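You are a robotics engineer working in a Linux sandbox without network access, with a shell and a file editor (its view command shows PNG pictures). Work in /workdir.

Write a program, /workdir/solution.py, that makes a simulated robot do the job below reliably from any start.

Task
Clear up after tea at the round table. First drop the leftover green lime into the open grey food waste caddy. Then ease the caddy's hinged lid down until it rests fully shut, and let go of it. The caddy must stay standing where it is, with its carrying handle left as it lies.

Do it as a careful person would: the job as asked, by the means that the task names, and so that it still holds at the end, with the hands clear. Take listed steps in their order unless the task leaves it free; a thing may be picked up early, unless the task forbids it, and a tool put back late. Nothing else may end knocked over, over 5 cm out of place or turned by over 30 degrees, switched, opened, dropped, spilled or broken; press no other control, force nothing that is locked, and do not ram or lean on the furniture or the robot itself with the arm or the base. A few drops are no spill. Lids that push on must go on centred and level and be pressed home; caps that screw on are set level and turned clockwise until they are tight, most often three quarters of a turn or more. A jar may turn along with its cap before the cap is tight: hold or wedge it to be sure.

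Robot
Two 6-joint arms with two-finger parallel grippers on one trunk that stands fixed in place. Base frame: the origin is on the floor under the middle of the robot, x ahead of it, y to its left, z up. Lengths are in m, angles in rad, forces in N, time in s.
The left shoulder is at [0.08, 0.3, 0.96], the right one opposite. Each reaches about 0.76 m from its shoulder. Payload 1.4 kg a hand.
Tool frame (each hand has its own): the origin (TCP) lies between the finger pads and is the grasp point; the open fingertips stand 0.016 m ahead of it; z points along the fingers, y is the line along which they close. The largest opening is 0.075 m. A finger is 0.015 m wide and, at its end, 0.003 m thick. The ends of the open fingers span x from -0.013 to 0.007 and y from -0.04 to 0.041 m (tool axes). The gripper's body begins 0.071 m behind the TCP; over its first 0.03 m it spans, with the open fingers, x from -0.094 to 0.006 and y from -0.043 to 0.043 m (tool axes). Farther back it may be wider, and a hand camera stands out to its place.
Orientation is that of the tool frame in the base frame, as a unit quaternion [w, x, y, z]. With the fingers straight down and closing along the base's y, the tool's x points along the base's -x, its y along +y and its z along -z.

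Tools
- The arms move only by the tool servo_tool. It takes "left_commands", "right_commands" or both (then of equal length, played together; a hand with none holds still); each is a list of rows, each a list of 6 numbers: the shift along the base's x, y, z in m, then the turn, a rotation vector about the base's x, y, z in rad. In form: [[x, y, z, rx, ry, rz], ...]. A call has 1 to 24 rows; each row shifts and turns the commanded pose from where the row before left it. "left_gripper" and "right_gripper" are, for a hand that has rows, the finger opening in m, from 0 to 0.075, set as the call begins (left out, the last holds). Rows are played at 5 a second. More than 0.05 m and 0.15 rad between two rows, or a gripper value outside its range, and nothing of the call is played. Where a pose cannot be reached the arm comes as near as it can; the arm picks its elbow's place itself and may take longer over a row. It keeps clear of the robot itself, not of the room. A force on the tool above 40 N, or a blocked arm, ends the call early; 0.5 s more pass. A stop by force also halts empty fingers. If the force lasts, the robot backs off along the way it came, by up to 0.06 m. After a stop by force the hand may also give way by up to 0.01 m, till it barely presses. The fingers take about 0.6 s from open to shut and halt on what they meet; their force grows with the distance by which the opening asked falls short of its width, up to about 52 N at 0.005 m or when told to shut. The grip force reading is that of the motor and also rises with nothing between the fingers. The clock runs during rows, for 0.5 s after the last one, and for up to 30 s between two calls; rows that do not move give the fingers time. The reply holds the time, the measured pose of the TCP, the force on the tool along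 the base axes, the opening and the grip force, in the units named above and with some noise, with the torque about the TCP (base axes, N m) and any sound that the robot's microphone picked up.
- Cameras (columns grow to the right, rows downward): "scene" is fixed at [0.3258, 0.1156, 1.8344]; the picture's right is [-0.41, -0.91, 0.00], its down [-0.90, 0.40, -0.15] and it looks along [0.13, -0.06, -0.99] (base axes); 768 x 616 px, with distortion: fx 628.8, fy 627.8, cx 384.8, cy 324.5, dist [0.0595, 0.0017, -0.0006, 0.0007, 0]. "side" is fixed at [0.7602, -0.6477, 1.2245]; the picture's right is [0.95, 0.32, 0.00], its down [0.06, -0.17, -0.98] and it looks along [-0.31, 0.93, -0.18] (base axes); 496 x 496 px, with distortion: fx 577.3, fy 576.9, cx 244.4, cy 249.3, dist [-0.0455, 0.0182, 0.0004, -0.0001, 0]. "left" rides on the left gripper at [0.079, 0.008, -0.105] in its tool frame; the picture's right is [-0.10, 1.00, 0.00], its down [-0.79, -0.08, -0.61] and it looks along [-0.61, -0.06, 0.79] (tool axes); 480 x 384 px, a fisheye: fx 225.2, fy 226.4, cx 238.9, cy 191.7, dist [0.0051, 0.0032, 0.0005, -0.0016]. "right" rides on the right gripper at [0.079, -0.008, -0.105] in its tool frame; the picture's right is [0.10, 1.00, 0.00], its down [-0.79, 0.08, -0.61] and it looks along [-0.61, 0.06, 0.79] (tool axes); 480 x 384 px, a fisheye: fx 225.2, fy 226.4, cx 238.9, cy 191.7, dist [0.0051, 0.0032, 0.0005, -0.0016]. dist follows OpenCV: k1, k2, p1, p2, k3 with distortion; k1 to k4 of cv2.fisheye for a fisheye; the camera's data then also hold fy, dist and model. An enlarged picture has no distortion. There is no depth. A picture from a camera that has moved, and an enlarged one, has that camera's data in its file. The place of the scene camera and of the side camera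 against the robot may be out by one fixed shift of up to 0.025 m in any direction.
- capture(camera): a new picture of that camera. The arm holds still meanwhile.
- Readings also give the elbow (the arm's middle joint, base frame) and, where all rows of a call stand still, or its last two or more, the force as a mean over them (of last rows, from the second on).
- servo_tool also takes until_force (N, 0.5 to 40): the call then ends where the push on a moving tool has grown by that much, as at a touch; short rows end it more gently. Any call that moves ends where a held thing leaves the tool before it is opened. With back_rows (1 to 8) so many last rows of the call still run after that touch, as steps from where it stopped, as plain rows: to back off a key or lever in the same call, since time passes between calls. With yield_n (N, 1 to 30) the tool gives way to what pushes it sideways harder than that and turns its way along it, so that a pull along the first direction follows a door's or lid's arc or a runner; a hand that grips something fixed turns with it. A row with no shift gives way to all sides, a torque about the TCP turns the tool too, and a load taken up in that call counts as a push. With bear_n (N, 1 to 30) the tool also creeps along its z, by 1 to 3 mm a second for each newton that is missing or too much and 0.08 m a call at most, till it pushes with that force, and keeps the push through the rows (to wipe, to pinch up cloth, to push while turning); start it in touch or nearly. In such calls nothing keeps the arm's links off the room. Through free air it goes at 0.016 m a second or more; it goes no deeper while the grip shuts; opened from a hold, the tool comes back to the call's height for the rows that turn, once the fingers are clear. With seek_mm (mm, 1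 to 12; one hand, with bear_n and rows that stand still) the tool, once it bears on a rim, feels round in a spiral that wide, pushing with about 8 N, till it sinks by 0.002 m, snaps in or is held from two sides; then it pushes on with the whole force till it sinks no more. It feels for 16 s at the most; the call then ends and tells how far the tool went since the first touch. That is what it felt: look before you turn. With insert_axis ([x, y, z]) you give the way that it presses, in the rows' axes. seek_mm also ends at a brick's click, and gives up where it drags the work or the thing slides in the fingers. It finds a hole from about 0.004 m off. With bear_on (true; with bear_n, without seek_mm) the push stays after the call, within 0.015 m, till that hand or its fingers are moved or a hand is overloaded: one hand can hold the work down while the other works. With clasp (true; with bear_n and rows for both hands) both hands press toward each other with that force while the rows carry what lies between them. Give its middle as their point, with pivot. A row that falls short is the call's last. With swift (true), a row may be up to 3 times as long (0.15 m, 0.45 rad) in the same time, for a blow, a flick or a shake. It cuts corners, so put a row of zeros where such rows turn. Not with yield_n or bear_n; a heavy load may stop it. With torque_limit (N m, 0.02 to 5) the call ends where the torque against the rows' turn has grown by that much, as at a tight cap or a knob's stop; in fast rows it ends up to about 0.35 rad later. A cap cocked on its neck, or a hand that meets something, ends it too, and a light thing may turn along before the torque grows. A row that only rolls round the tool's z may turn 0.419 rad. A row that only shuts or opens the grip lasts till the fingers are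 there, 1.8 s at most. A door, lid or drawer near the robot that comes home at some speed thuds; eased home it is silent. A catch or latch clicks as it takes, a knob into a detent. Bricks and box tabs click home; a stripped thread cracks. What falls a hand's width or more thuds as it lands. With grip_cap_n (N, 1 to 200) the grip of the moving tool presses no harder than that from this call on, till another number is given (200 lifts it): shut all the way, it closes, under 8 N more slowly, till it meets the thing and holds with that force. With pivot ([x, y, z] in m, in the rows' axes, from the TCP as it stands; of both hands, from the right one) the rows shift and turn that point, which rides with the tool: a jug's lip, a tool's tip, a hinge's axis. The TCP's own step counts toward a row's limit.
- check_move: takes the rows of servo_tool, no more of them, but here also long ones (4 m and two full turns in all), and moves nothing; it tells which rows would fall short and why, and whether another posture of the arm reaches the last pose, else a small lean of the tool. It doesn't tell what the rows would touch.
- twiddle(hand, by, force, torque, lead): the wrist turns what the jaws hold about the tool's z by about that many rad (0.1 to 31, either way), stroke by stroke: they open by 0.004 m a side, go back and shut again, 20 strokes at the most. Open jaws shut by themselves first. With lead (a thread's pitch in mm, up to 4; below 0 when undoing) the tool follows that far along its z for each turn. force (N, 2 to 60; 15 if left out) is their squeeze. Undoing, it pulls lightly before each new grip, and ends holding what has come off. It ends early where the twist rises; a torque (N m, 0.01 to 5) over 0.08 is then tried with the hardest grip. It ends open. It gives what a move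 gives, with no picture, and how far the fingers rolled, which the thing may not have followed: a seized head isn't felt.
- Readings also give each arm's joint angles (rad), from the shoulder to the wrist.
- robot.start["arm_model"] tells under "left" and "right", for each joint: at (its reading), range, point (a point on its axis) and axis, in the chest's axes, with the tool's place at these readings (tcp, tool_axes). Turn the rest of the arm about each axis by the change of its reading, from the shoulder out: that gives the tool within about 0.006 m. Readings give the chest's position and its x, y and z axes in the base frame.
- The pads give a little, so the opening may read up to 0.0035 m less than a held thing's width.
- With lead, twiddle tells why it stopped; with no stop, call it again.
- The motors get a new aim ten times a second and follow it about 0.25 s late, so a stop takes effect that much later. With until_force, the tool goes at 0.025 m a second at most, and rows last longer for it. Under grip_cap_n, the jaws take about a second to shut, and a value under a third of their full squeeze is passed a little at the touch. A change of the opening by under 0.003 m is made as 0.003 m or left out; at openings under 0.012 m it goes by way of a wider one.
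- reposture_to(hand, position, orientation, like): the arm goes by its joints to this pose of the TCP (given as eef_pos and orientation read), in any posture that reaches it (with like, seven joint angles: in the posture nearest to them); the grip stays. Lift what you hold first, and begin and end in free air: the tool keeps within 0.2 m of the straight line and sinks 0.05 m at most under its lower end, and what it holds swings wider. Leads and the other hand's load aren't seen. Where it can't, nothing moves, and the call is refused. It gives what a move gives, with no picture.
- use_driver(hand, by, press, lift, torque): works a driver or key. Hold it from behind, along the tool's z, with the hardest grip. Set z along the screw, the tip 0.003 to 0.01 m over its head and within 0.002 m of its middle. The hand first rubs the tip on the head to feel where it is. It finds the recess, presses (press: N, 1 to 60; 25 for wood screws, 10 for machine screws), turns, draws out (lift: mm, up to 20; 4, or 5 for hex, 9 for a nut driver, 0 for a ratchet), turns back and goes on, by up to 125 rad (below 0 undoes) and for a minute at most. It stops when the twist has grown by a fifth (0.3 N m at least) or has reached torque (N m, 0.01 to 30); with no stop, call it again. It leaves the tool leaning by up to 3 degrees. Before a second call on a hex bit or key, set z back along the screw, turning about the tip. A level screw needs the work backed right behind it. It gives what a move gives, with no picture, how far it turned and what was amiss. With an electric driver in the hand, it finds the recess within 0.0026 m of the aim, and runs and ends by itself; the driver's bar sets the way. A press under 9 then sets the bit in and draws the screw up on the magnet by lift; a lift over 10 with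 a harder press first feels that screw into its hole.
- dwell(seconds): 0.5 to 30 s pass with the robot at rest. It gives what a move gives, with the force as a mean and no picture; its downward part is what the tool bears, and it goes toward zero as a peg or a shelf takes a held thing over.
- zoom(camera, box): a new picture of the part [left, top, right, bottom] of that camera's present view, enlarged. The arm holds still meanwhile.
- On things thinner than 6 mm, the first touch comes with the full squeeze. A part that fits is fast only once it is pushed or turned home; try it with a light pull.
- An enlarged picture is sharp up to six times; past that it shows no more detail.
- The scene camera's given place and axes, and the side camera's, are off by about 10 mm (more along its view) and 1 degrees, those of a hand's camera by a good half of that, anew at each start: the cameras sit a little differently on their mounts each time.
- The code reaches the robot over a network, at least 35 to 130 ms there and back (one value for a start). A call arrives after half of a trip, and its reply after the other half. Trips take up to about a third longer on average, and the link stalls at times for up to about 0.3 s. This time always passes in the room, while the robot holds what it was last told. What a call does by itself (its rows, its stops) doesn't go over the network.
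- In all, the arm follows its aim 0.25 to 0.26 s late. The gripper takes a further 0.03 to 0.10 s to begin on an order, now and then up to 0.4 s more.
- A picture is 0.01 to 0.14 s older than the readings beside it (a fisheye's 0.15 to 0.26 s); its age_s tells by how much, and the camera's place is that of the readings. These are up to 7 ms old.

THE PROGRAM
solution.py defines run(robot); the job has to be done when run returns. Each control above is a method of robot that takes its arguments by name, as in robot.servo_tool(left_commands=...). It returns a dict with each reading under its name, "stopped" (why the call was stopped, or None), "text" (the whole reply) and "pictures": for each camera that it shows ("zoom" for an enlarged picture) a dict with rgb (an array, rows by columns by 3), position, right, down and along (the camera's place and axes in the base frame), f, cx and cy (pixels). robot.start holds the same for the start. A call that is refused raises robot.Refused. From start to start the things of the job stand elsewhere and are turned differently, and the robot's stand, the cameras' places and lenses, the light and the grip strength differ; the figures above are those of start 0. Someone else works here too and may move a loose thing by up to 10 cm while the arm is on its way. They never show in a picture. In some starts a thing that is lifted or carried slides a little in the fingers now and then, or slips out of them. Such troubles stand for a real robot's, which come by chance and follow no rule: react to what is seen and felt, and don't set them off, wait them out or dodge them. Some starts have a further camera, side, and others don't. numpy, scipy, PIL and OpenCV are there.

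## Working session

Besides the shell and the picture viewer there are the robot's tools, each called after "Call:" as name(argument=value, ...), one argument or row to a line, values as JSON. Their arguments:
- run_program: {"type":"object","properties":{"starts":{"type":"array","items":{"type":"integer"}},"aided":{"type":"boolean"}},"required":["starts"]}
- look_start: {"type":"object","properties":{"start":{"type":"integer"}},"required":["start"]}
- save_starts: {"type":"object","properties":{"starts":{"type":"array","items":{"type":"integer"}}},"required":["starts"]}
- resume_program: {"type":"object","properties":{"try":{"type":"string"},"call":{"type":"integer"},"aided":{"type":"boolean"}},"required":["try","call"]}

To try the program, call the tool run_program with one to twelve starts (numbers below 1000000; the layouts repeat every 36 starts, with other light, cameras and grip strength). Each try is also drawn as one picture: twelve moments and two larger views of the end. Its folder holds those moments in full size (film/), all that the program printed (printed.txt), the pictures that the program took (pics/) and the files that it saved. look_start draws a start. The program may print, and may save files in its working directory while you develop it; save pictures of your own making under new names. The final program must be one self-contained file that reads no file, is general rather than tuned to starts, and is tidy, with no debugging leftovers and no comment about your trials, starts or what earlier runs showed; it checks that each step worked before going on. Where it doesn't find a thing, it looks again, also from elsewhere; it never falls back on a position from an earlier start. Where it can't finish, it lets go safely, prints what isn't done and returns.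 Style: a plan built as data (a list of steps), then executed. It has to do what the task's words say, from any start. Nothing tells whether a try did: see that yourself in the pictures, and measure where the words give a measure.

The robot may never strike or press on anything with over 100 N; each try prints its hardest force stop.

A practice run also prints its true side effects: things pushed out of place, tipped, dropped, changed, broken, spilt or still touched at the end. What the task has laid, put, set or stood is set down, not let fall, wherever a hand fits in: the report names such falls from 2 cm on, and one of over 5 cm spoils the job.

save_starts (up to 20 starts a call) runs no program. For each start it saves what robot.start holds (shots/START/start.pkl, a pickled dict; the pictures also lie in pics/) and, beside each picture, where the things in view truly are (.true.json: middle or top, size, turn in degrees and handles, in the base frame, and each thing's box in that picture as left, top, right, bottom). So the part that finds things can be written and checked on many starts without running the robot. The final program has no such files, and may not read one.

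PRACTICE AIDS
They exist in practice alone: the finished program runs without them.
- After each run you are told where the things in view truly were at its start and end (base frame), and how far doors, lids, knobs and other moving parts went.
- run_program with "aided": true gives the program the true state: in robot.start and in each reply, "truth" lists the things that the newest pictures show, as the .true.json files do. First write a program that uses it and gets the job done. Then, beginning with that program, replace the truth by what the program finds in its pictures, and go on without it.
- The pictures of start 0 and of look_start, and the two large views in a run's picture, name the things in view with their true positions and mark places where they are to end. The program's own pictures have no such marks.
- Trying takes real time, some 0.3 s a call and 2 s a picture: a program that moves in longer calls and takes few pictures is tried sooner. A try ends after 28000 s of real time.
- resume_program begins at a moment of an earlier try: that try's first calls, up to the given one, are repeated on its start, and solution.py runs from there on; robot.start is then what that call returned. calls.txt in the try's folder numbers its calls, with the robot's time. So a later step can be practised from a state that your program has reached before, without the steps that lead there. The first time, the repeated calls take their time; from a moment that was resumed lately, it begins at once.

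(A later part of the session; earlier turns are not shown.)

```bash
cd /workdir && ls -la . src dev && wc -l src/*.py && cat src/10_head.py src/20_arm.py
```

```text
.:
total 96
drwxr-xr-x  9 agent agent  4096 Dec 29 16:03 .
drwxr-xr-x 22 root  root   4096 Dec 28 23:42 ..
drwxr-xr-x  2 agent agent  4096 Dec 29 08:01 __pycache__
drwxr-xr-x  2 agent agent  4096 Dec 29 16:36 dev
drwxr-xr-x  2 agent agent  4096 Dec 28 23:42 pics
drwxr-xr-x 18 agent agent  4096 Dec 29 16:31 runs
drwxr-xr-x 38 agent agent  4096 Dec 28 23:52 shots
-rw-r--r--  1 agent agent 59780 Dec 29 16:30 solution.py
drwxr-xr-x  2 agent agent  4096 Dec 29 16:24 src
drwxr-xr-x  3 agent agent  4096 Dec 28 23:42 start0

dev:
total 16112
drwxr-xr-x 2 agent agent    4096 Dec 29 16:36 .
drwxr-xr-x 9 agent agent    4096 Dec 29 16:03 ..
-rw-r--r-- 1 agent agent 2494831 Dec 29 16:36 a.png
-rw-r--r-- 1 agent agent 1419581 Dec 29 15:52 b.png
-rw-r--r-- 1 agent agent    1926 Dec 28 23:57 base.py
-rwxr-xr-x 1 agent agent     217 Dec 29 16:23 build.sh
-rw-r--r-- 1 agent agent    1329 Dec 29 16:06 common.py
-rw-r--r-- 1 agent agent    3434 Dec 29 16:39 debug.py
-rw-r--r-- 1 agent agent    1584 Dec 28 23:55 e1.py
-rw-r--r-- 1 agent agent     471 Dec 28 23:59 e2.py
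-rw-r--r-- 1 agent agent    1666 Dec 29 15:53 e3.py
-rw-r--r-- 1 agent agent    1865 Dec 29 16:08 fitfinger.py
-rw-r--r-- 1 agent agent     341 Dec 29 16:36 fits.py
-rw-r--r-- 1 agent agent    1627 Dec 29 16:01 fitsag.py
-rw-r--r-- 1 agent agent    2620 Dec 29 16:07 fitshape.py
-rw-r--r-- 1 agent agent    2037 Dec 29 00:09 kin.py
-rw-r--r-- 1 agent agent    3963 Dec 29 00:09 lib.py
-rw-r--r-- 1 agent agent    3017 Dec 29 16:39 mock.py
-rw-r--r-- 1 agent agent    1093 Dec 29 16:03 ov.py
-rw-r--r-- 1 agent agent    1361 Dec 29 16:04 ov2.py
-rw-r--r-- 1 agent agent 4747243 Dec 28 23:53 s0.png
-rw-r--r-- 1 agent agent 3636292 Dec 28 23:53 s1.png
-rw-r--r-- 1 agent agent 4068921 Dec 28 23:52 s2.png
-rw-r--r-- 1 agent agent   13190 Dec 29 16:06 scene_fit.pkl
-rw-r--r-- 1 agent agent     535 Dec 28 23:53 sheet.py
-rw-r--r-- 1 agent agent     450 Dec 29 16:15 t_cups.py
-rw-r--r-- 1 agent agent    1031 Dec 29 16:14 t_lime.py
-rw-r--r-- 1 agent agent     751 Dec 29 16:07 t_ov.py
-rw-r--r-- 1 agent agent     957 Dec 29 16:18 t_plan.py
-rw-r--r-- 1 agent agent    1085 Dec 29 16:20 t_scene.py
-rw-r--r-- 1 agent agent     784 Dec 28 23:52 tab.py
-rw-r--r-- 1 agent agent     112 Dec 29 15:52 watchdog.py

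src:
total 80
drwxr-xr-x 2 agent agent  4096 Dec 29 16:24 .
drwxr-xr-x 9 agent agent  4096 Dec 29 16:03 ..
-rw-r--r-- 1 agent agent  4096 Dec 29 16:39 10_head.py
-rw-r--r-- 1 agent agent  4629 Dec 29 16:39 20_arm.py
-rw-r--r-- 1 agent agent 24793 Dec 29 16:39 30_vision.py
-rw-r--r-- 1 agent agent 12543 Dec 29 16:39 40_plan.py
-rw-r--r-- 1 agent agent  7419 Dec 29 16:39 50_job.py
-rw-r--r-- 1 agent agent  8119 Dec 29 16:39 60_steps.py
  107 src/10_head.py
   85 src/20_arm.py
  463 src/30_vision.py
  234 src/40_plan.py
  150 src/50_job.py
  204 src/60_steps.py
 1243 total
"""Drop the lime into the food waste caddy, ease its lid down and press it shut.

One estimate holds the caddy's pose together with the errors of the cameras and of the arms'
joint readings. Each picture refines it by matching the known outlines of the caddy and of the
fingers. Moves are planned on a model of the arms that is kept clear of the things on the table.
"""
import copy

import cv2
import numpy as np
from scipy.spatial.distance import cdist
from scipy.spatial.transform import Rotation

UP = np.array([0.0, 0.0, 1.0])
DEG = np.pi / 180
HANDS = {"left": 1.0, "right": -1.0}

# The things of the job. The caddy's frame: origin on the table under its middle, y to the hinge.
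TABLE_Z = 0.725
LIME_RADIUS, LIME_Z = 0.024, 0.022
CUP_RADIUS, CUP_HEIGHT = 0.041, 0.059
RIM_HALF, RIM_CORNER, RIM_Z, RIM_WIDTH, RIM_DEPTH = np.array([0.108, 0.095]), 0.04, 0.188, 0.0084, 0.009
WALL_TOP, WALL_FOOT = 0.0062, 0.021
LID_THICK, LID_OPEN, LID_ON_CATCH = 0.0125, 108 * DEG, 2.5 * DEG
HINGE = np.array([0.0, 0.095, 0.189])
HANDLE_HALF, HANDLE_BACK, HANDLE_Z, HANDLE_RADIUS = 0.113, 0.126, 0.156, 0.008


class Failed(Exception):
    """A step could not be done."""


# ---------------------------------------------------------------- geometry

def unit(v):
    return v / np.maximum(np.linalg.norm(v, axis=-1, keepdims=True), 1e-12)


def turn(vector):
    return Rotation.from_rotvec(vector).as_matrix()


def turn_between(start, end):
    return Rotation.from_matrix(end @ np.swapaxes(start, -1, -2)).as_rotvec()


def about(axis, angle):
    """Rotations about axis 0, 1 or 2, for any array of angles."""
    angle = np.asarray(angle, float)
    i, j = (axis + 1) % 3, (axis + 2) % 3
    matrix = np.zeros(angle.shape + (3, 3))
    matrix[..., axis, axis] = 1.0
    matrix[..., i, i] = matrix[..., j, j] = np.cos(angle)
    matrix[..., j, i] = np.sin(angle)
    matrix[..., i, j] = -np.sin(angle)
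    return matrix


def rim_ring(inset, z):
    """Points round the caddy's rounded rectangle, set in from the rim's outer edge."""
    points = []
    for quarter, signs in enumerate([(1, 1), (-1, 1), (-1, -1), (1, -1)]):
        angles = (quarter + np.linspace(0, 1, 6)) * np.pi / 2
        points.append((RIM_HALF - RIM_CORNER) * signs
                      + (RIM_CORNER - inset) * np.column_stack([np.cos(angles), np.sin(angles)]))
    ring = np.vstack(points)
    return np.column_stack([ring, np.full(len(ring), z)])


def swing(points, angle):
    """Points of the shut lid, in the caddy's frame, with the lid opened by the angle."""
    y, z = points[..., 1] - HINGE[1], points[..., 2] - HINGE[2]
    cos, sin = np.cos(angle), np.sin(angle)
    return np.stack(np.broadcast_arrays(points[..., 0], HINGE[1] + cos * y + sin * z, HINGE[2] + cos * z - sin * y), -1)


def beyond_rim(points):
    """Horizontal distance outside the rim's outer edge, in the caddy's frame."""
    d = np.abs(points[..., :2]) - (RIM_HALF - RIM_CORNER)
    return np.linalg.norm(np.maximum(d, 0), axis=-1) + np.minimum(d.max(-1), 0) - RIM_CORNER


def slab_distance(sideways, z, low, high):
    upright = np.maximum(low - z, z - high)
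    return (np.hypot(np.maximum(sideways, 0), np.maximum(upright, 0))
            + np.minimum(np.maximum(sideways, upright), 0))


def body_distance(points, hollow=False):
    sideways, z = beyond_rim(points), points[..., 2]
    wall, rim = sideways + np.interp(z, [0, RIM_Z], [WALL_FOOT, WALL_TOP]), sideways
    if hollow:
        wall, rim = np.maximum(wall, WALL_TOP - RIM_WIDTH - wall), np.maximum(rim, -RIM_WIDTH - rim)
    return np.minimum(slab_distance(wall, z, 0, RIM_Z), slab_distance(rim, z, RIM_Z - RIM_DEPTH, RIM_Z))


def handle_distance(points):
    x, y = np.abs(points[..., 0]) - HANDLE_HALF, points[..., 1] - HANDLE_BACK
    leg = np.hypot(x, np.maximum(np.maximum(y, -HANDLE_BACK - y), 0))
    return np.hypot(np.minimum(leg, np.hypot(y, np.maximum(x, 0))), points[..., 2] - HANDLE_Z) - HANDLE_RADIUS


def lid_distance(points, angle):
    shut = swing(points, -angle)
    return slab_distance(beyond_rim(shut), shut[..., 2], HINGE[2], HINGE[2] + LID_THICK)


# ---------------------------------------------------------------- the arms

UPPER_ARM, FOREARM, FOREARM_BEND = 0.264, 0.2522, 0.2402
WRIST_LENGTH, HAND_LENGTH, TCP_OFFSET = 0.074, 0.1666, 0.044
JOINT_LOW = np.array([-1.4, -1.536, 0.035, -1.536, -1.536, -2.059])
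JOINT_HIGH = np.array([1.4, 2.059, 3.054, 1.536, 1.536, 2.059])
EASY_LOW, EASY_HIGH = JOINT_LOW + [0.2, 0.2, 0.7, 0.2, 0.2, 0.2], JOINT_HIGH - 0.2
FULLY_OPEN = 0.075
FINGERTIP, CAMERA = np.array([0.0, 0.0, 0.013]), np.array([0.079, 0.0, -0.105])
STIFFNESS = np.array([80.0, 80.0, 80.0, 10.0, 10.0, 10.0])
FRICTION = np.array([0.16, 0.6, 0.42, 0.4, 0.33, 0.3]) * DEG
LEVER = np.array([0.6, 0.6, 0.45, 0.3, 0.22, 0.12])

# Balls [x, y, z, radius] in the tool's frame; a finger's y counts from its inner face.
FINGER_BALLS = np.array(
    [[x, radius, z, radius] for z, radius, xs in [
        (0.013, 0.002, (0.004, -0.003)), (0.003, 0.0026, (0.004, -0.010)),
        (-0.008, 0.0035, (0.003, -0.008, -0.019)), (-0.020, 0.0055, (0.002, -0.014, -0.029)),
        (-0.034, 0.0085, (-0.001, -0.020, -0.038)), (-0.054, 0.012, (-0.005, -0.027, -0.05, -0.07))] for x in xs])
HAND_BALLS = np.array(
    [[x, y, -0.078, 0.016] for x in (-0.008, -0.032, -0.056, -0.080) for y in (-0.03, 0.0, 0.03)]
    + [[-0.044, 0.0, z, 0.034] for z in (-0.105, -0.135, -0.165)]
    + [[-0.082, 0.0, -0.102, 0.02], [0.015, 0.0, -0.107, 0.008], [0.045, 0.0, -0.107, 0.008],
       [0.084, 0.0, -0.112, 0.021]])
FINGERS = 2 * len(FINGER_BALLS)


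def shoulder_axis(hand):
    return np.array([0.06, 0.3 * HANDS[hand], 0.96])


def read_joints(reply, hand):
    """The six joint angles, with the same signs for both arms."""
    a, side = reply[hand + "_joint angles"], HANDS[hand]
    return np.array([-side * a[0], a[1], a[3], a[4], -side * (a[5] - np.pi / 2), -side * a[6]])


def chain(hand, q):
    """Shoulder, elbow, wrist and knuckle, and the axes of the wrist and of the tool."""
    yawed = about(2, q[..., 0])
    shoulder = shoulder_axis(hand) + 0.02 * yawed[..., 0]
    elbow = shoulder + UPPER_ARM * (yawed @ about(1, q[..., 1]))[..., 2]
    wrist = elbow + FOREARM * (yawed @ about(1, q[..., 1] + q[..., 2] - FOREARM_BEND))[..., 2]
    pitched = yawed @ about(1, q[..., 1:4].sum(-1))
    knuckle = wrist + WRIST_LENGTH * pitched[..., 2]
    return shoulder, elbow, wrist, knuckle, pitched, pitched @ about(0, q[..., 4]) @ about(2, q[..., 5])


def forward(hand, q):
    """The tool's place and axes at these joint angles."""
    _, _, _, knuckle, _, axes = chain(hand, q)
    return knuckle + HAND_LENGTH * axes[..., 2] + TCP_OFFSET * axes[..., 0], axes


def inverse(hand, place, axes):
    """Joint angles for tool poses, and the room left to the joints' ends and to full stretch."""
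    knuckle = place - HAND_LENGTH * axes[..., 2] - TCP_OFFSET * axes[..., 0] - shoulder_axis(hand)
    yaw = np.arctan2(knuckle[..., 1], knuckle[..., 0])
    local = about(2, -yaw) @ axes
    pitch = (np.arctan2(local[..., 0, 2], local[..., 2, 2]) + np.pi / 2) % (2 * np.pi) - np.pi / 2
    out = np.hypot(knuckle[..., 0], knuckle[..., 1]) - 0.02 - WRIST_LENGTH * np.sin(pitch)
    high = knuckle[..., 2] - WRIST_LENGTH * np.cos(pitch)
    span = np.hypot(out, high)
    bend = np.arccos(np.clip((span ** 2 - UPPER_ARM ** 2 - FOREARM ** 2) / (2 * UPPER_ARM * FOREARM), -1, 1))
    lift = np.arctan2(out, high) - np.arctan2(FOREARM * np.sin(bend), UPPER_ARM + FOREARM * np.cos(bend))
    q = np.stack([yaw, lift, bend + FOREARM_BEND, pitch - lift - bend - FOREARM_BEND,
                  -np.arcsin(np.clip(local[..., 1, 2], -1, 1)),
                  np.arctan2(local[..., 1, 0], local[..., 1, 1])], -1)
    room = np.minimum(q - JOINT_LOW, JOINT_HIGH - q).min(-1)
    return q, np.minimum(room, 10 * (UPPER_ARM + FOREARM - span))


def arm_balls(hand, q, opening, load=False):
    """Centres and radii of balls that stand for the arm; the two fingers come first."""
    shoulder, elbow, wrist, knuckle, pitched, axes = chain(hand, q)
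    finger = FINGER_BALLS + [0, opening / 2, 0, 0]
    tool = np.vstack([finger, finger * [1, -1, 1, 1], HAND_BALLS] + [[0, 0, 0, 1.2 * LIME_RADIUS]] * load)
    centres = knuckle[..., None, :] + (tool[:, :3] + [TCP_OFFSET, 0, HAND_LENGTH]) @ np.swapaxes(axes, -1, -2)
    links = [knuckle - 0.055 * pitched[..., 0], wrist, (wrist + knuckle) / 2 - 0.03 * pitched[..., 0]]
    links += [wrist + t * (elbow - wrist) for t in (0.2, 0.4, 0.6, 0.8, 1.0)]
    links += [elbow + t * (shoulder - elbow) for t in (0.25, 0.5, 0.75)]
    return (np.concatenate([centres, np.stack(links, -2)], -2),
            np.concatenate([tool[:, 3], np.full(len(links), 0.047)]))
```

```bash
cd /workdir && cat src/30_vision.py
```

```text
# ---------------------------------------------------------------- seeing

# The estimate's vector: the caddy's x, y and turn, the table's height, the lid's angle, the lime's
# middle, each camera's shift and tilt on its mount, and each arm's true minus read joint angles.
CADDY, TABLE, LID, LIME = np.arange(3), 3, 4, np.arange(5, 8)
MOUNT = {name: 8 + 6 * i + np.arange(6) for i, name in enumerate(["scene", *HANDS])}
SLACK = {hand: 26 + 6 * i + np.arange(6) for i, hand in enumerate(HANDS)}
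SIZE = 38

# The caddy's body and lid as [inset, height] profiles swept round the rim.
BODY_PROFILE = [(WALL_FOOT + 0.004, 0.0), (WALL_FOOT, 0.004), (WALL_TOP, RIM_Z - RIM_DEPTH),
                (0.0, RIM_Z - RIM_DEPTH), (0.0, RIM_Z - 0.002), (0.002, RIM_Z),
                (RIM_WIDTH, RIM_Z), (RIM_WIDTH + 0.004, RIM_Z - 0.04)]
LID_PROFILE = [(0.004, HINGE[2]), (0.0, HINGE[2] + 0.003), (0.0005, HINGE[2] + 0.008),
               (0.005, HINGE[2] + LID_THICK)]
# A finger's outline as its hand's camera sees it, in the tool's frame, y from the inner face.
FINGER_OUTLINE = np.array([
    [0.007, 0.0236, -0.068], [0.007, 0.0235, -0.05], [0.007, 0.0173, -0.035], [0.007, 0.007, -0.01],
    [0.007, 0.0034, 0.0122], [0.0115, -0.0002, 0.016], [-0.0034, -0.0002, 0.013], [-0.0156, 0.0, 0.0],
    [-0.0323, 0.0012, -0.018], [-0.0445, 0.0019, -0.033]])


def spread(start, end, spacing):
    count = max(1, int(round(np.linalg.norm(end - start) / spacing)))
    return start + (np.arange(count)[:, None] + 0.5) / count * (end - start)


class Shell:
    """Points on the edges of a swept profile, each with the normals of the faces that meet there."""

    def __init__(self, profile, crease=None):
        rings = np.array([rim_ring(*level) for level in profile])
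        onward = np.roll(rings, -1, 1)
        faces = unit(np.cross(onward[:-1] - rings[:-1], rings[1:] - rings[:-1]))
        below = np.concatenate([np.broadcast_to(-UP, faces[:1].shape), faces])
        above = np.concatenate([faces, np.broadcast_to(UP, faces[:1].shape)])
        last = len(rings) - (crease is not None)
        edges = [(rings[k, j], onward[k, j], below[k, j], above[k, j], k == crease)
                 for k in range(last) for j in range(rings.shape[1])]
        edges += [(rings[k, j], rings[k + 1, j], faces[k, j - 1], faces[k, j], False)
                  for k in range(last - 1) for j in range(rings.shape[1])
                  if np.linalg.norm(rings[k, j] - rings[k + 1, j]) > 0.006]
        rows = [np.concatenate([point, unit(end - start), one, other, [sharp]])
                for start, end, one, other, sharp in edges for point in spread(start, end, 0.009)]
        self.points, self.along, self.one, self.other, sharp = np.split(np.array(rows), [3, 6, 9, 12], 1)
        self.sharp = sharp[:, 0] > 0

    def outline(self, eye):
        sight = eye - self.points
        one, other = (sight * self.one).sum(1) > 0, (sight * self.other).sum(1) > 0
        shown = (one != other) | (self.sharp & one)
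        return self.points[shown], self.along[shown]


BODY_SHELL, LID_SHELL = Shell(BODY_PROFILE, crease=6), Shell(LID_PROFILE)


def to_world(x, points):
    return points @ about(2, x[2]).T + [x[0], x[1], x[TABLE]]


def to_caddy(x, points):
    return (points - [x[0], x[1], x[TABLE]]) @ about(2, x[2])


class View:
    """One picture, with the readings that belong to it."""

    def __init__(self, name, reply, mount=None):
        self.name, self.lens, self.mount = name, reply["pictures"][name], mount
        self.axes = lens_axes(self.lens)
        self.joints = {hand: read_joints(reply, hand) for hand in HANDS}
        self.opening = {hand: reply[hand + "_opening"] for hand in HANDS}
        self.rgb = cv2.GaussianBlur(np.asarray(self.lens["rgb"], np.float32), (0, 0), 0.8)
        grey = self.rgb.mean(2)
        level = cv2.GaussianBlur(grey, (0, 0), 2.5) + 20
        red, green, blue = np.moveaxis(self.rgb / (grey[..., None] + 15), 2, 0)
        slopes = np.array([[cv2.Sobel(layer, cv2.CV_32F, dx, 1 - dx, scale=0.125) * gain
                            for layer, gain in [(grey, 1 / level), (red - green, 1.0), (green - blue, 0.5)]]
                           for dx in (1, 0)])
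        self.tensor = np.dstack([(slopes[i] * slopes[j]).sum(0) for i, j in [(0, 0), (0, 1), (1, 1)]])
        self.edge_maps = {}

    def pose(self, x):
        """The camera's place and axes (right, down, along) under the estimate x."""
        error = x[MOUNT[self.name]]
        if self.name not in HANDS:
            return self.lens["position"] + self.axes @ error[:3], self.axes @ turn(error[3:])
        place, axes = forward(self.name, self.joints[self.name] + x[SLACK[self.name]])
        return place + axes @ (self.mount[0] + error[:3]), axes @ self.mount[1] @ turn(error[3:])

    def bulge(self, radius):
        """How much the lens stretches a picture radius (an angle, for a fisheye)."""
        k = np.asarray(self.lens.get("dist", np.zeros(5)))
        k = k if self.lens.get("model") == "fisheye" else k[[0, 1, 4]]
        return 1 + sum(c * radius ** (2 * i + 2) for i, c in enumerate(k))

    def project(self, x, points):
        eye, axes = self.pose(x)
        seen = (points - eye) @ axes
        off_axis = np.maximum(np.linalg.norm(seen[..., :2], axis=-1), 1e-9)
        angle = np.arctan2(off_axis, seen[..., 2])
        radius = np.minimum(angle, 1.6) if self.lens.get("model") == "fisheye" else np.tan(np.minimum(angle, 1.0))
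        flat = seen[..., :2] * (radius * self.bulge(radius) / off_axis)[..., None]
        return flat * [self.lens["f"], self.lens.get("fy", self.lens["f"])] + self.middle()

    def rays(self, x, pixels):
        flat = (pixels - self.middle()) / [self.lens["f"], self.lens.get("fy", self.lens["f"])]
        radius = bent = np.linalg.norm(flat, axis=-1, keepdims=True)
        for _ in range(4):
            radius = bent / self.bulge(radius)
        angle = radius if self.lens.get("model") == "fisheye" else np.arctan(radius)
        return np.concatenate([unit(flat) * np.sin(angle), np.cos(angle)], -1) @ self.pose(x)[1].T

    def middle(self):
        return np.array([self.lens["cx"], self.lens["cy"]])

    def contains(self, pixels):
        height, width = self.rgb.shape[:2]
        inside = ((pixels > 3) & (pixels < [width - 4, height - 4])).all(-1)
        if self.lens.get("model") == "fisheye":
            inside &= np.linalg.norm(pixels - self.middle(), axis=-1) < width / 2 - 10
        return inside

    def behind_robot(self, x, points):
        eye, hidden = self.pose(x)[0], np.zeros(len(points), bool)
        for hand in HANDS:
            q = self.joints[hand] + x[SLACK[hand]]
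            if hand == self.name:
                place, axes = forward(hand, q)
                mask = np.zeros(self.rgb.shape[:2], np.uint8)
                for part in hand_parts(self.opening[hand]):
                    cv2.fillConvexPoly(mask, cv2.convexHull(np.int32(self.project(x, place + part @ axes.T))), 1)
                hidden |= self.sample(cv2.dilate(mask, np.ones((9, 9))), self.project(x, points)[None])[0] > 0
            else:
                centres, radii = arm_balls(hand, q, self.opening[hand])
                sight = unit(points - eye)
                depth = np.clip(sight @ (centres - eye).T, 0, np.linalg.norm(points - eye, axis=1)[:, None])
                hidden |= (np.linalg.norm(eye + depth[..., None] * sight[:, None] - centres, axis=2) < radii + 0.008).any(1)
        return hidden

    def sample(self, image, pixels):
        pixels = pixels.astype(np.float32)
        return cv2.remap(image, pixels[..., 0], pixels[..., 1], cv2.INTER_LINEAR)

    def edge_map(self, blur):
        """Edge strength from 0 to 1 for each of eight directions across the edge."""
        if blur not in self.edge_maps:
            angles = np.arange(8) * np.pi / 8
            maps = edge_strength(self.tensor[None], np.column_stack([np.cos(angles), np.sin(angles)])[:, None, None])
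            self.edge_maps[blur] = np.array([cv2.GaussianBlur(np.float32(m / (m + 0.04)), (0, 0), blur) for m in maps])
        return self.edge_maps[blur]


def hand_parts(opening):
    """Corners of the convex parts of a hand that its own camera sees: two fingers, body and motor."""
    def box(*sides):
        return np.stack(np.meshgrid(*[np.linspace(*side, 3) for side in sides]), -1).reshape(-1, 3)
    finger = np.vstack([FINGER_OUTLINE, box((-0.09, 0.007), (0, 0.024), (-0.068, -0.068))]) + [0, opening / 2, 0]
    return [finger, finger * [1, -1, 1], box((-0.094, 0.006), (-0.045, 0.045), (-0.1, -0.066)),
            box((-0.07, -0.02), (-0.028, 0.028), (-0.19, -0.1))]


def lens_axes(lens):
    return Rotation.from_matrix(np.column_stack([lens["right"], lens["down"], lens["along"]])).as_matrix()


def edge_strength(tensor, normals):
    """How much more the picture changes across an edge with these normals than along it."""
    nx, ny = normals[..., 0], normals[..., 1]
    across = tensor[..., 0] * nx * nx + 2 * tensor[..., 1] * nx * ny + tensor[..., 2] * ny * ny
    lengthways = tensor[..., 0] + tensor[..., 2] - across
    return np.maximum(np.sqrt(np.abs(across)) - np.sqrt(np.abs(lengthways)), 0)


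def caddy_outline(view, x):
    """The caddy's edges in view: a function from an estimate to their points, and their directions."""
    eye = to_caddy(x, view.pose(x)[0])
    body, body_along = BODY_SHELL.outline(eye)
    lid, lid_along = LID_SHELL.outline(swing(eye, -x[LID]))
    points = np.vstack([body, swing(lid, x[LID])])
    along = np.vstack([body_along, lid_along @ about(0, x[LID])])
    on_lid = np.arange(len(points)) >= len(body)
    sight = points[:, None] + unit(eye - points)[:, None] * np.arange(0.006, 0.3, 0.007)[:, None]
    shown = ((body_distance(sight).min(1) > -0.002) & ((lid_distance(sight, x[LID]).min(1) > 0) | on_lid)
             & ~view.behind_robot(x, to_world(x, points)) & view.contains(view.project(x, to_world(x, points))))
    body, lid = body[shown[~on_lid]], lid[shown[on_lid]]
    return (lambda y: to_world(y, np.vstack([body, swing(lid, y[LID])]))), along[shown] @ about(2, x[2]).T


def finger_outline(view, x):
    """As caddy_outline, for the fingers of the hand that carries the camera."""
    hand, points, along = view.name, [], []
    for side in (1, -1):
        corners = (FINGER_OUTLINE + [0, view.opening[hand] / 2, 0]) * [1, side, 1]
        for start, end in zip(corners, corners[1:]):
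            run = spread(start, end, 0.003)
            points += list(run)
            along += [unit(end - start)] * len(run)

    def placed(y):
        place, axes = forward(hand, view.joints[hand] + y[SLACK[hand]])
        return place + np.array(points) @ axes.T
    return placed, np.array(along) @ forward(hand, view.joints[hand] + x[SLACK[hand]])[1].T


def linearise(view, x, outline, free):
    """An outline's pixels, its normals, and how the pixels move with the free parts of the estimate."""
    placed, along = outline(view, x)
    pixels = view.project(x, placed(x))
    normals = unit(view.project(x, placed(x) + 1e-4 * along) - pixels)[:, ::-1] * [1, -1]
    nudged = x + 1e-5 * np.eye(SIZE)[free]
    slopes = np.stack([view.project(y, placed(y)) - pixels for y in nudged], -1) / 1e-5
    return pixels, normals, slopes


def nearest_edges(view, pixels, normals, reach):
    """The offset along each normal to the likeliest edge within reach, and its weight."""
    steps = np.arange(-reach - 1, reach + 1.01, 0.5)
    line = pixels[:, None] + normals[:, None] * steps[:, None]
    strength = edge_strength(view.sample(view.tensor, line), normals[:, None])
    before, here, after = strength[:, :-2], strength[:, 1:-1], strength[:, 2:]
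    appeal = ((here >= before) & (here > after)) * here / (here + 0.03) * np.exp(-(steps[1:-1] / reach) ** 2)
    best = np.arange(len(pixels)), appeal.argmax(1)
    bend = np.minimum(before[best] - 2 * here[best] + after[best], -1e-9)
    offsets = steps[1:-1][best[1]] + np.clip(0.25 * (before[best] - after[best]) / bend, -0.5, 0.5)
    return offsets, (appeal[best] > 0) * here[best] ** 2 / (here[best] ** 2 + 0.025 ** 2)


def snap(view, start, prior, stiffness, outline, free, reaches):
    """Pull an outline onto the picture's edges: the estimate, what the edges tell, and the match."""
    x, told, match = start.copy(), 0 * stiffness, 0.0
    for reach in reaches:
        if len(outline(view, x)[1]) < 25:
            return x, 0 * stiffness, 0.0
        pixels, normals, slopes = linearise(view, x, outline, free)
        offsets, weights = nearest_edges(view, pixels, normals, reach)
        rows, step = np.einsum("ni,nik->nk", normals, slopes), np.zeros(len(free))
        for _ in range(4):
            misses = offsets - rows @ step
            trust = weights / (1 + (misses / (0.4 * reach)) ** 2) ** 2 / 2.0 ** 2
            told = rows.T @ (rows * trust[:, None])
            step = np.linalg.solve(told + stiffness, rows.T @ (trust * offsets) + stiffness @ (prior - x)[free])
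        x[free] += step
        match = np.mean(weights * np.exp(-0.5 * misses ** 2))
    return x, told, match


def likely_starts(view, x, doubt, outline, free, count):
    """Estimates, drawn within the doubt, that lay the outline best on the picture's edges."""
    if len(outline(view, x)[1]) < 25:
        return []
    pixels, normals, slopes = linearise(view, x, outline, free)
    direction = np.round(np.arctan2(normals[:, 1], normals[:, 0]) / (np.pi / 8)).astype(int) % 8
    root, random = np.linalg.cholesky(doubt), np.random.default_rng(0)
    slopes = (slopes @ root).reshape(-1, len(free))
    blur_of_draw = np.sqrt((slopes ** 2).sum(1).mean())
    draws = random.normal(size=(4000, len(free))) * 1.2
    groups = np.arange(len(draws))
    for blur in (4.0, 2.5, 1.5, 1.0):
        moved = np.round(pixels + (draws @ slopes.T).reshape(len(draws), -1, 2)).astype(int)
        moved = np.clip(moved, 0, np.array(view.rgb.shape[1::-1]) - 1)
        scores = view.edge_map(blur)[direction, moved[..., 1], moved[..., 0]].mean(1)
        order = np.argsort(-scores + 0.001 * (draws ** 2).sum(1))
        best = order[np.sort(np.unique(groups[order], return_index=True)[1])][:4 * count]
        kept, groups = draws[best], np.repeat(np.arange(len(best)), 100)
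        draws = kept[groups] + random.normal(size=(len(groups), len(free))) * min(0.7, 0.7 * blur / blur_of_draw)
    return [x + np.eye(SIZE)[free].T @ root @ draw for draw in kept[:count]]


class Estimate:
    """The vector x and its covariance, refined picture by picture."""

    def __init__(self):
        self.x, sigma = np.zeros(SIZE), np.zeros(SIZE)
        self.x[0], self.x[TABLE], self.x[LID] = 0.55, TABLE_Z, LID_OPEN
        sigma[CADDY], sigma[TABLE], sigma[LID], sigma[LIME] = 1.0, 0.003, 2.0 * DEG, 1.0
        for name, index in MOUNT.items():
            sigma[index[:3]] = 0.0045 if name in HANDS else [0.013, 0.013, 0.022]
            sigma[index[3:]] = (0.45 if name in HANDS else 0.7) * DEG
        for index in SLACK.values():
            self.x[index] = np.array([0, 0.3, 0.4, 0.7, 0, 0]) * DEG
            sigma[index] = np.array([0.8, 0.9, 1.0, 1.5, 1.5, 1.5]) * DEG
        self.cov = np.diag(sigma ** 2)

    def loosen(self, index, sigma):
        self.cov[index, index] += np.square(sigma)

    def assume(self, index, value, sigma):
        self.x[index] = value
        self.cov[index, :] = self.cov[:, index] = 0
        self.loosen(index, sigma)

    def free_for(self, view, outline):
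        if outline is finger_outline:
            return MOUNT[view.name]
        return np.concatenate([CADDY, [TABLE, LID], MOUNT[view.name], SLACK.get(view.name, CADDY[:0])])

    def doubt(self, view, outline):
        free = self.free_for(view, outline)
        return self.cov[np.ix_(free, free)]

    def best_fit(self, view, outline, starts=None):
        """The best match of an outline from several starts, without changing the estimate."""
        free, doubt = self.free_for(view, outline), self.doubt(view, outline)
        stiffness = np.linalg.inv(doubt)
        if starts is None:
            starts = [self.x] + likely_starts(view, self.x, doubt, outline, free, 5)

        def merit(fit):
            change = (fit[0] - self.x)[free]
            return fit[2] - 0.003 * change @ stiffness @ change
        rough = max((snap(view, start, self.x, stiffness, outline, free, (4, 3, 2)) for start in starts), key=merit)
        return snap(view, rough[0], self.x, stiffness, outline, free, (3, 2, 2))

    def absorb(self, view, outline, least, starts=None):
        """Take in what a picture shows of an outline, if it matches at least that well."""
        free, doubt = self.free_for(view, outline), self.doubt(view, outline)
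        x, told, match = self.best_fit(view, outline, starts)
        if match >= least:
            gain = self.cov[:, free] @ np.linalg.inv(doubt)
            self.x = self.x + gain @ (x - self.x)[free]
            cov = self.cov - gain @ (doubt - np.linalg.inv(np.linalg.inv(doubt) + told)) @ gain.T
            self.cov = (cov + cov.T) / 2
        return match >= least

    def observe(self, predict, value, sigma):
        """Take in a measurement, given how it follows from the vector."""
        expected = predict(self.x)
        slopes = np.array([predict(y) - expected for y in self.x + 1e-6 * np.eye(SIZE)]).T / 1e-6
        gain = self.cov @ slopes.T @ np.linalg.inv(slopes @ self.cov @ slopes.T + np.diag(np.square(sigma)))
        self.x = self.x + gain @ (value - expected)
        cov = self.cov - gain @ slopes @ self.cov
        self.cov = (cov + cov.T) / 2

    def spot_caddy(self, view, lids=None):
        """Search a whole picture from above for the caddy, with its lid as it was or at one of these angles."""
        known = self.cov[2, 2] < 0.5
        poses = [pose for pose in rim_candidates(view, self.x) if not known or np.cos(pose[2] - self.x[2]) > 0.5]
        trial, fits = copy.deepcopy(self), []
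        for lid in lids or [self.x[LID]]:
            for pose in poses + [self.x[CADDY]] * known:
                trial.assume([*CADDY, LID], [*pose, lid], [0.1, 0.1, 1.0, 2 * DEG])
                fits.append(trial.best_fit(view, caddy_outline, [trial.x]))
        if not fits:
            return False
        best = max(fits, key=lambda fit: (fit[2] - 0.35) * len(caddy_outline(view, fit[0])[1]))[0]
        trial, starts = copy.deepcopy(self), [best]
        if abs(best[LID] - self.x[LID]) > 5 * DEG:
            trial.assume(LID, best[LID], 2 * DEG)
        if known and np.linalg.norm(to_world(best, rim_ring(0, 0)) - to_world(self.x, rim_ring(0, 0)), axis=1).max() < 0.01:
            trial.loosen(CADDY, [0.002, 0.002, 0.01])
            trial.x[2] += 2 * np.pi * np.round((best[2] - trial.x[2]) / (2 * np.pi))
        else:
            trial.assume(CADDY, best[CADDY], [0.015, 0.015, 0.03])
            starts += likely_starts(view, trial.x, trial.doubt(view, caddy_outline), caddy_outline,
                                    trial.free_for(view, caddy_outline), 8)
            trial.loosen(CADDY, [0.1, 0.1, 0.5])
        found = len(caddy_outline(view, best)[1]) >= 70 and trial.absorb(view, caddy_outline, 0.48, starts)
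        if found:
            self.x, self.cov = trial.x, trial.cov
        return found

    def spot_lime(self, view):
        """Search a picture for a green ball of the lime's size at the table's height."""
        eye = view.pose(self.x)[0]
        for pixel, radius, filled in sorted(green_balls(view, self.x), key=lambda ball: -ball[2]):
            ray = view.rays(self.x, pixel)
            far = (self.x[TABLE] + LIME_Z - eye[2]) / min(ray[2], -0.01)
            place = eye + far * ray
            inside = beyond_rim(to_caddy(self.x, place)) < -0.02
            whole = filled > 0.55 and 0.78 < radius * far / LIME_RADIUS < 1.25
            if (whole or inside and 0.4 < radius * far / LIME_RADIUS < 1.25) and 0.2 < place[0] < 1 and abs(place[1]) < 0.5:
                error = radius * (0.05 if filled > 0.78 else 0.2)
                self.assume(LIME, place, 0.1)
                self.observe(lambda y: np.array([*view.project(y, y[LIME]), y[LIME[2]] - y[TABLE],
                                                 LIME_RADIUS / np.linalg.norm(y[LIME] - view.pose(y)[0])]),
                             [*pixel, LIME_Z, radius], [error * view.lens["f"]] * 2 + [0.002, 1.2 * error])
                return True
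        return False


def hand_mount(reply, hand):
    """Where a hand's camera is said to sit, in its tool's frame."""
    place, axes = forward(hand, read_joints(reply, hand))
    lens = reply["pictures"][hand]
    return (lens["position"] - place) @ axes, axes.T @ lens_axes(lens)


class TopView:
    """The edges that an overhead picture shows, laid on a level grid at some height."""

    CELL, BORDER = 0.003, 60

    def __init__(self, view, x, height):
        self.grid = np.stack(np.meshgrid(np.arange(0.1, 1.0, self.CELL), np.arange(-0.55, 0.55, self.CELL),
                                         [height], indexing="ij"), -1)[:, :, 0]
        pixels = view.project(x, self.grid)
        steps = unit(np.array([np.gradient(pixels, axis=i) for i in (0, 1)]))
        self.rgb, tensor, self.maps = view.sample(view.rgb, pixels), view.sample(view.tensor, pixels), []
        for angle in np.arange(12) * np.pi / 12:
            strength = edge_strength(tensor, unit(np.cos(angle) * steps[0] + np.sin(angle) * steps[1]))
            self.maps.append(np.pad(cv2.GaussianBlur(np.float32(strength / (strength + 0.04)), (0, 0), 1.3),
                                    self.BORDER))

    def score(self, rings):
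        """How well closed lines of points match, with their origin at each place of the grid."""
        edges = [(point, end - start) for ring in rings for start, end in zip(ring, np.roll(ring, -1, 0))
                 for point in spread(start, end, 0.014)]
        total = np.zeros(self.grid.shape[:2], np.float32)
        for point, along in edges:
            i, j = self.BORDER + np.round(point[:2] / self.CELL).astype(int)
            across = int(round(np.arctan2(along[1], along[0]) / (np.pi / 12) + 6)) % 12
            total += self.maps[across][i:i + total.shape[0], j:j + total.shape[1]]
        return total / len(edges)


def rim_candidates(view, x, count=5):
    """Poses of the caddy, both ways round, at which an overhead picture shows something like its rim."""
    top, yaws, found = TopView(view, x, x[TABLE] + RIM_Z), np.arange(0, np.pi, 5 * DEG), []
    scores = np.array([top.score([rim_ring(inset, 0) @ about(2, -yaw) for inset in (0.0, RIM_WIDTH)]) for yaw in yaws])
    for _ in range(count):
        k, i, j = np.unravel_index(scores.argmax(), scores.shape)
        scores[(k + np.arange(-4, 5)) % len(yaws), max(i - 6, 0):i + 7, max(j - 6, 0):j + 7] = 0
        found += [[*top.grid[i, j, :2], yaws[k] + flip] for flip in (0, -np.pi)]
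    return found


def find_cups(view, x):
    """The places of the pale round rims that an overhead picture shows at a teacup's height."""
    top, found = TopView(view, x, x[TABLE] + CUP_HEIGHT), []
    scores = top.score([about(2, np.arange(24) * np.pi / 12)[:, :, 0] * CUP_RADIUS])
    red, green, _ = np.moveaxis(cv2.blur(top.rgb, (15, 15)), 2, 0)
    scores *= (green > 0.7 * red) & (green > 80)
    for _ in range(4):
        i, j = np.unravel_index(scores.argmax(), scores.shape)
        if scores[i, j] > 0.43 and beyond_rim(to_caddy(x, top.grid[i, j])) > 0.02:
            found.append(top.grid[i, j, :2])
        scores[max(i - 20, 0):i + 21, max(j - 20, 0):j + 21] = 0
    return found


def green_balls(view, x):
    """Round lime-green patches: each one's pixel, its angular radius, and how much of a disc it fills."""
    red, green, blue = np.moveaxis(view.rgb, 2, 0)
    mask = np.uint8((green > 0.95 * red) & (blue < 0.62 * green) & (2 * green - red - blue > 30))
    mask = cv2.morphologyEx(mask, cv2.MORPH_OPEN, cv2.getStructuringElement(cv2.MORPH_ELLIPSE, (5, 5)))
    found = []
    for contour in cv2.findContours(mask, cv2.RETR_EXTERNAL, cv2.CHAIN_APPROX_NONE)[0]:
        patch = cv2.drawContours(np.zeros_like(mask), [contour], 0, 1, -1) > 0
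        if patch.sum() < 60 or np.median(blue[patch] / (green[patch] + 1)) > 0.4:
            continue
        rays = view.rays(x, contour[:, 0].astype(float))
        sight = unit(rays.mean(0))
        across = np.linalg.svd(sight[None])[2][1:]
        flat = np.float32(1000 * rays @ across.T)
        middle, outer = cv2.minEnclosingCircle(flat)
        filled = cv2.contourArea(flat) / (np.pi * outer ** 2)
        pixel = view.project(x, view.pose(x)[0] + sight + np.array(middle) @ across / 1000)
        found.append((pixel, outer / 1000 * max(filled, 0.8) ** 0.5, filled))
    return [ball for ball in found if ball[2] > 0.35]
```

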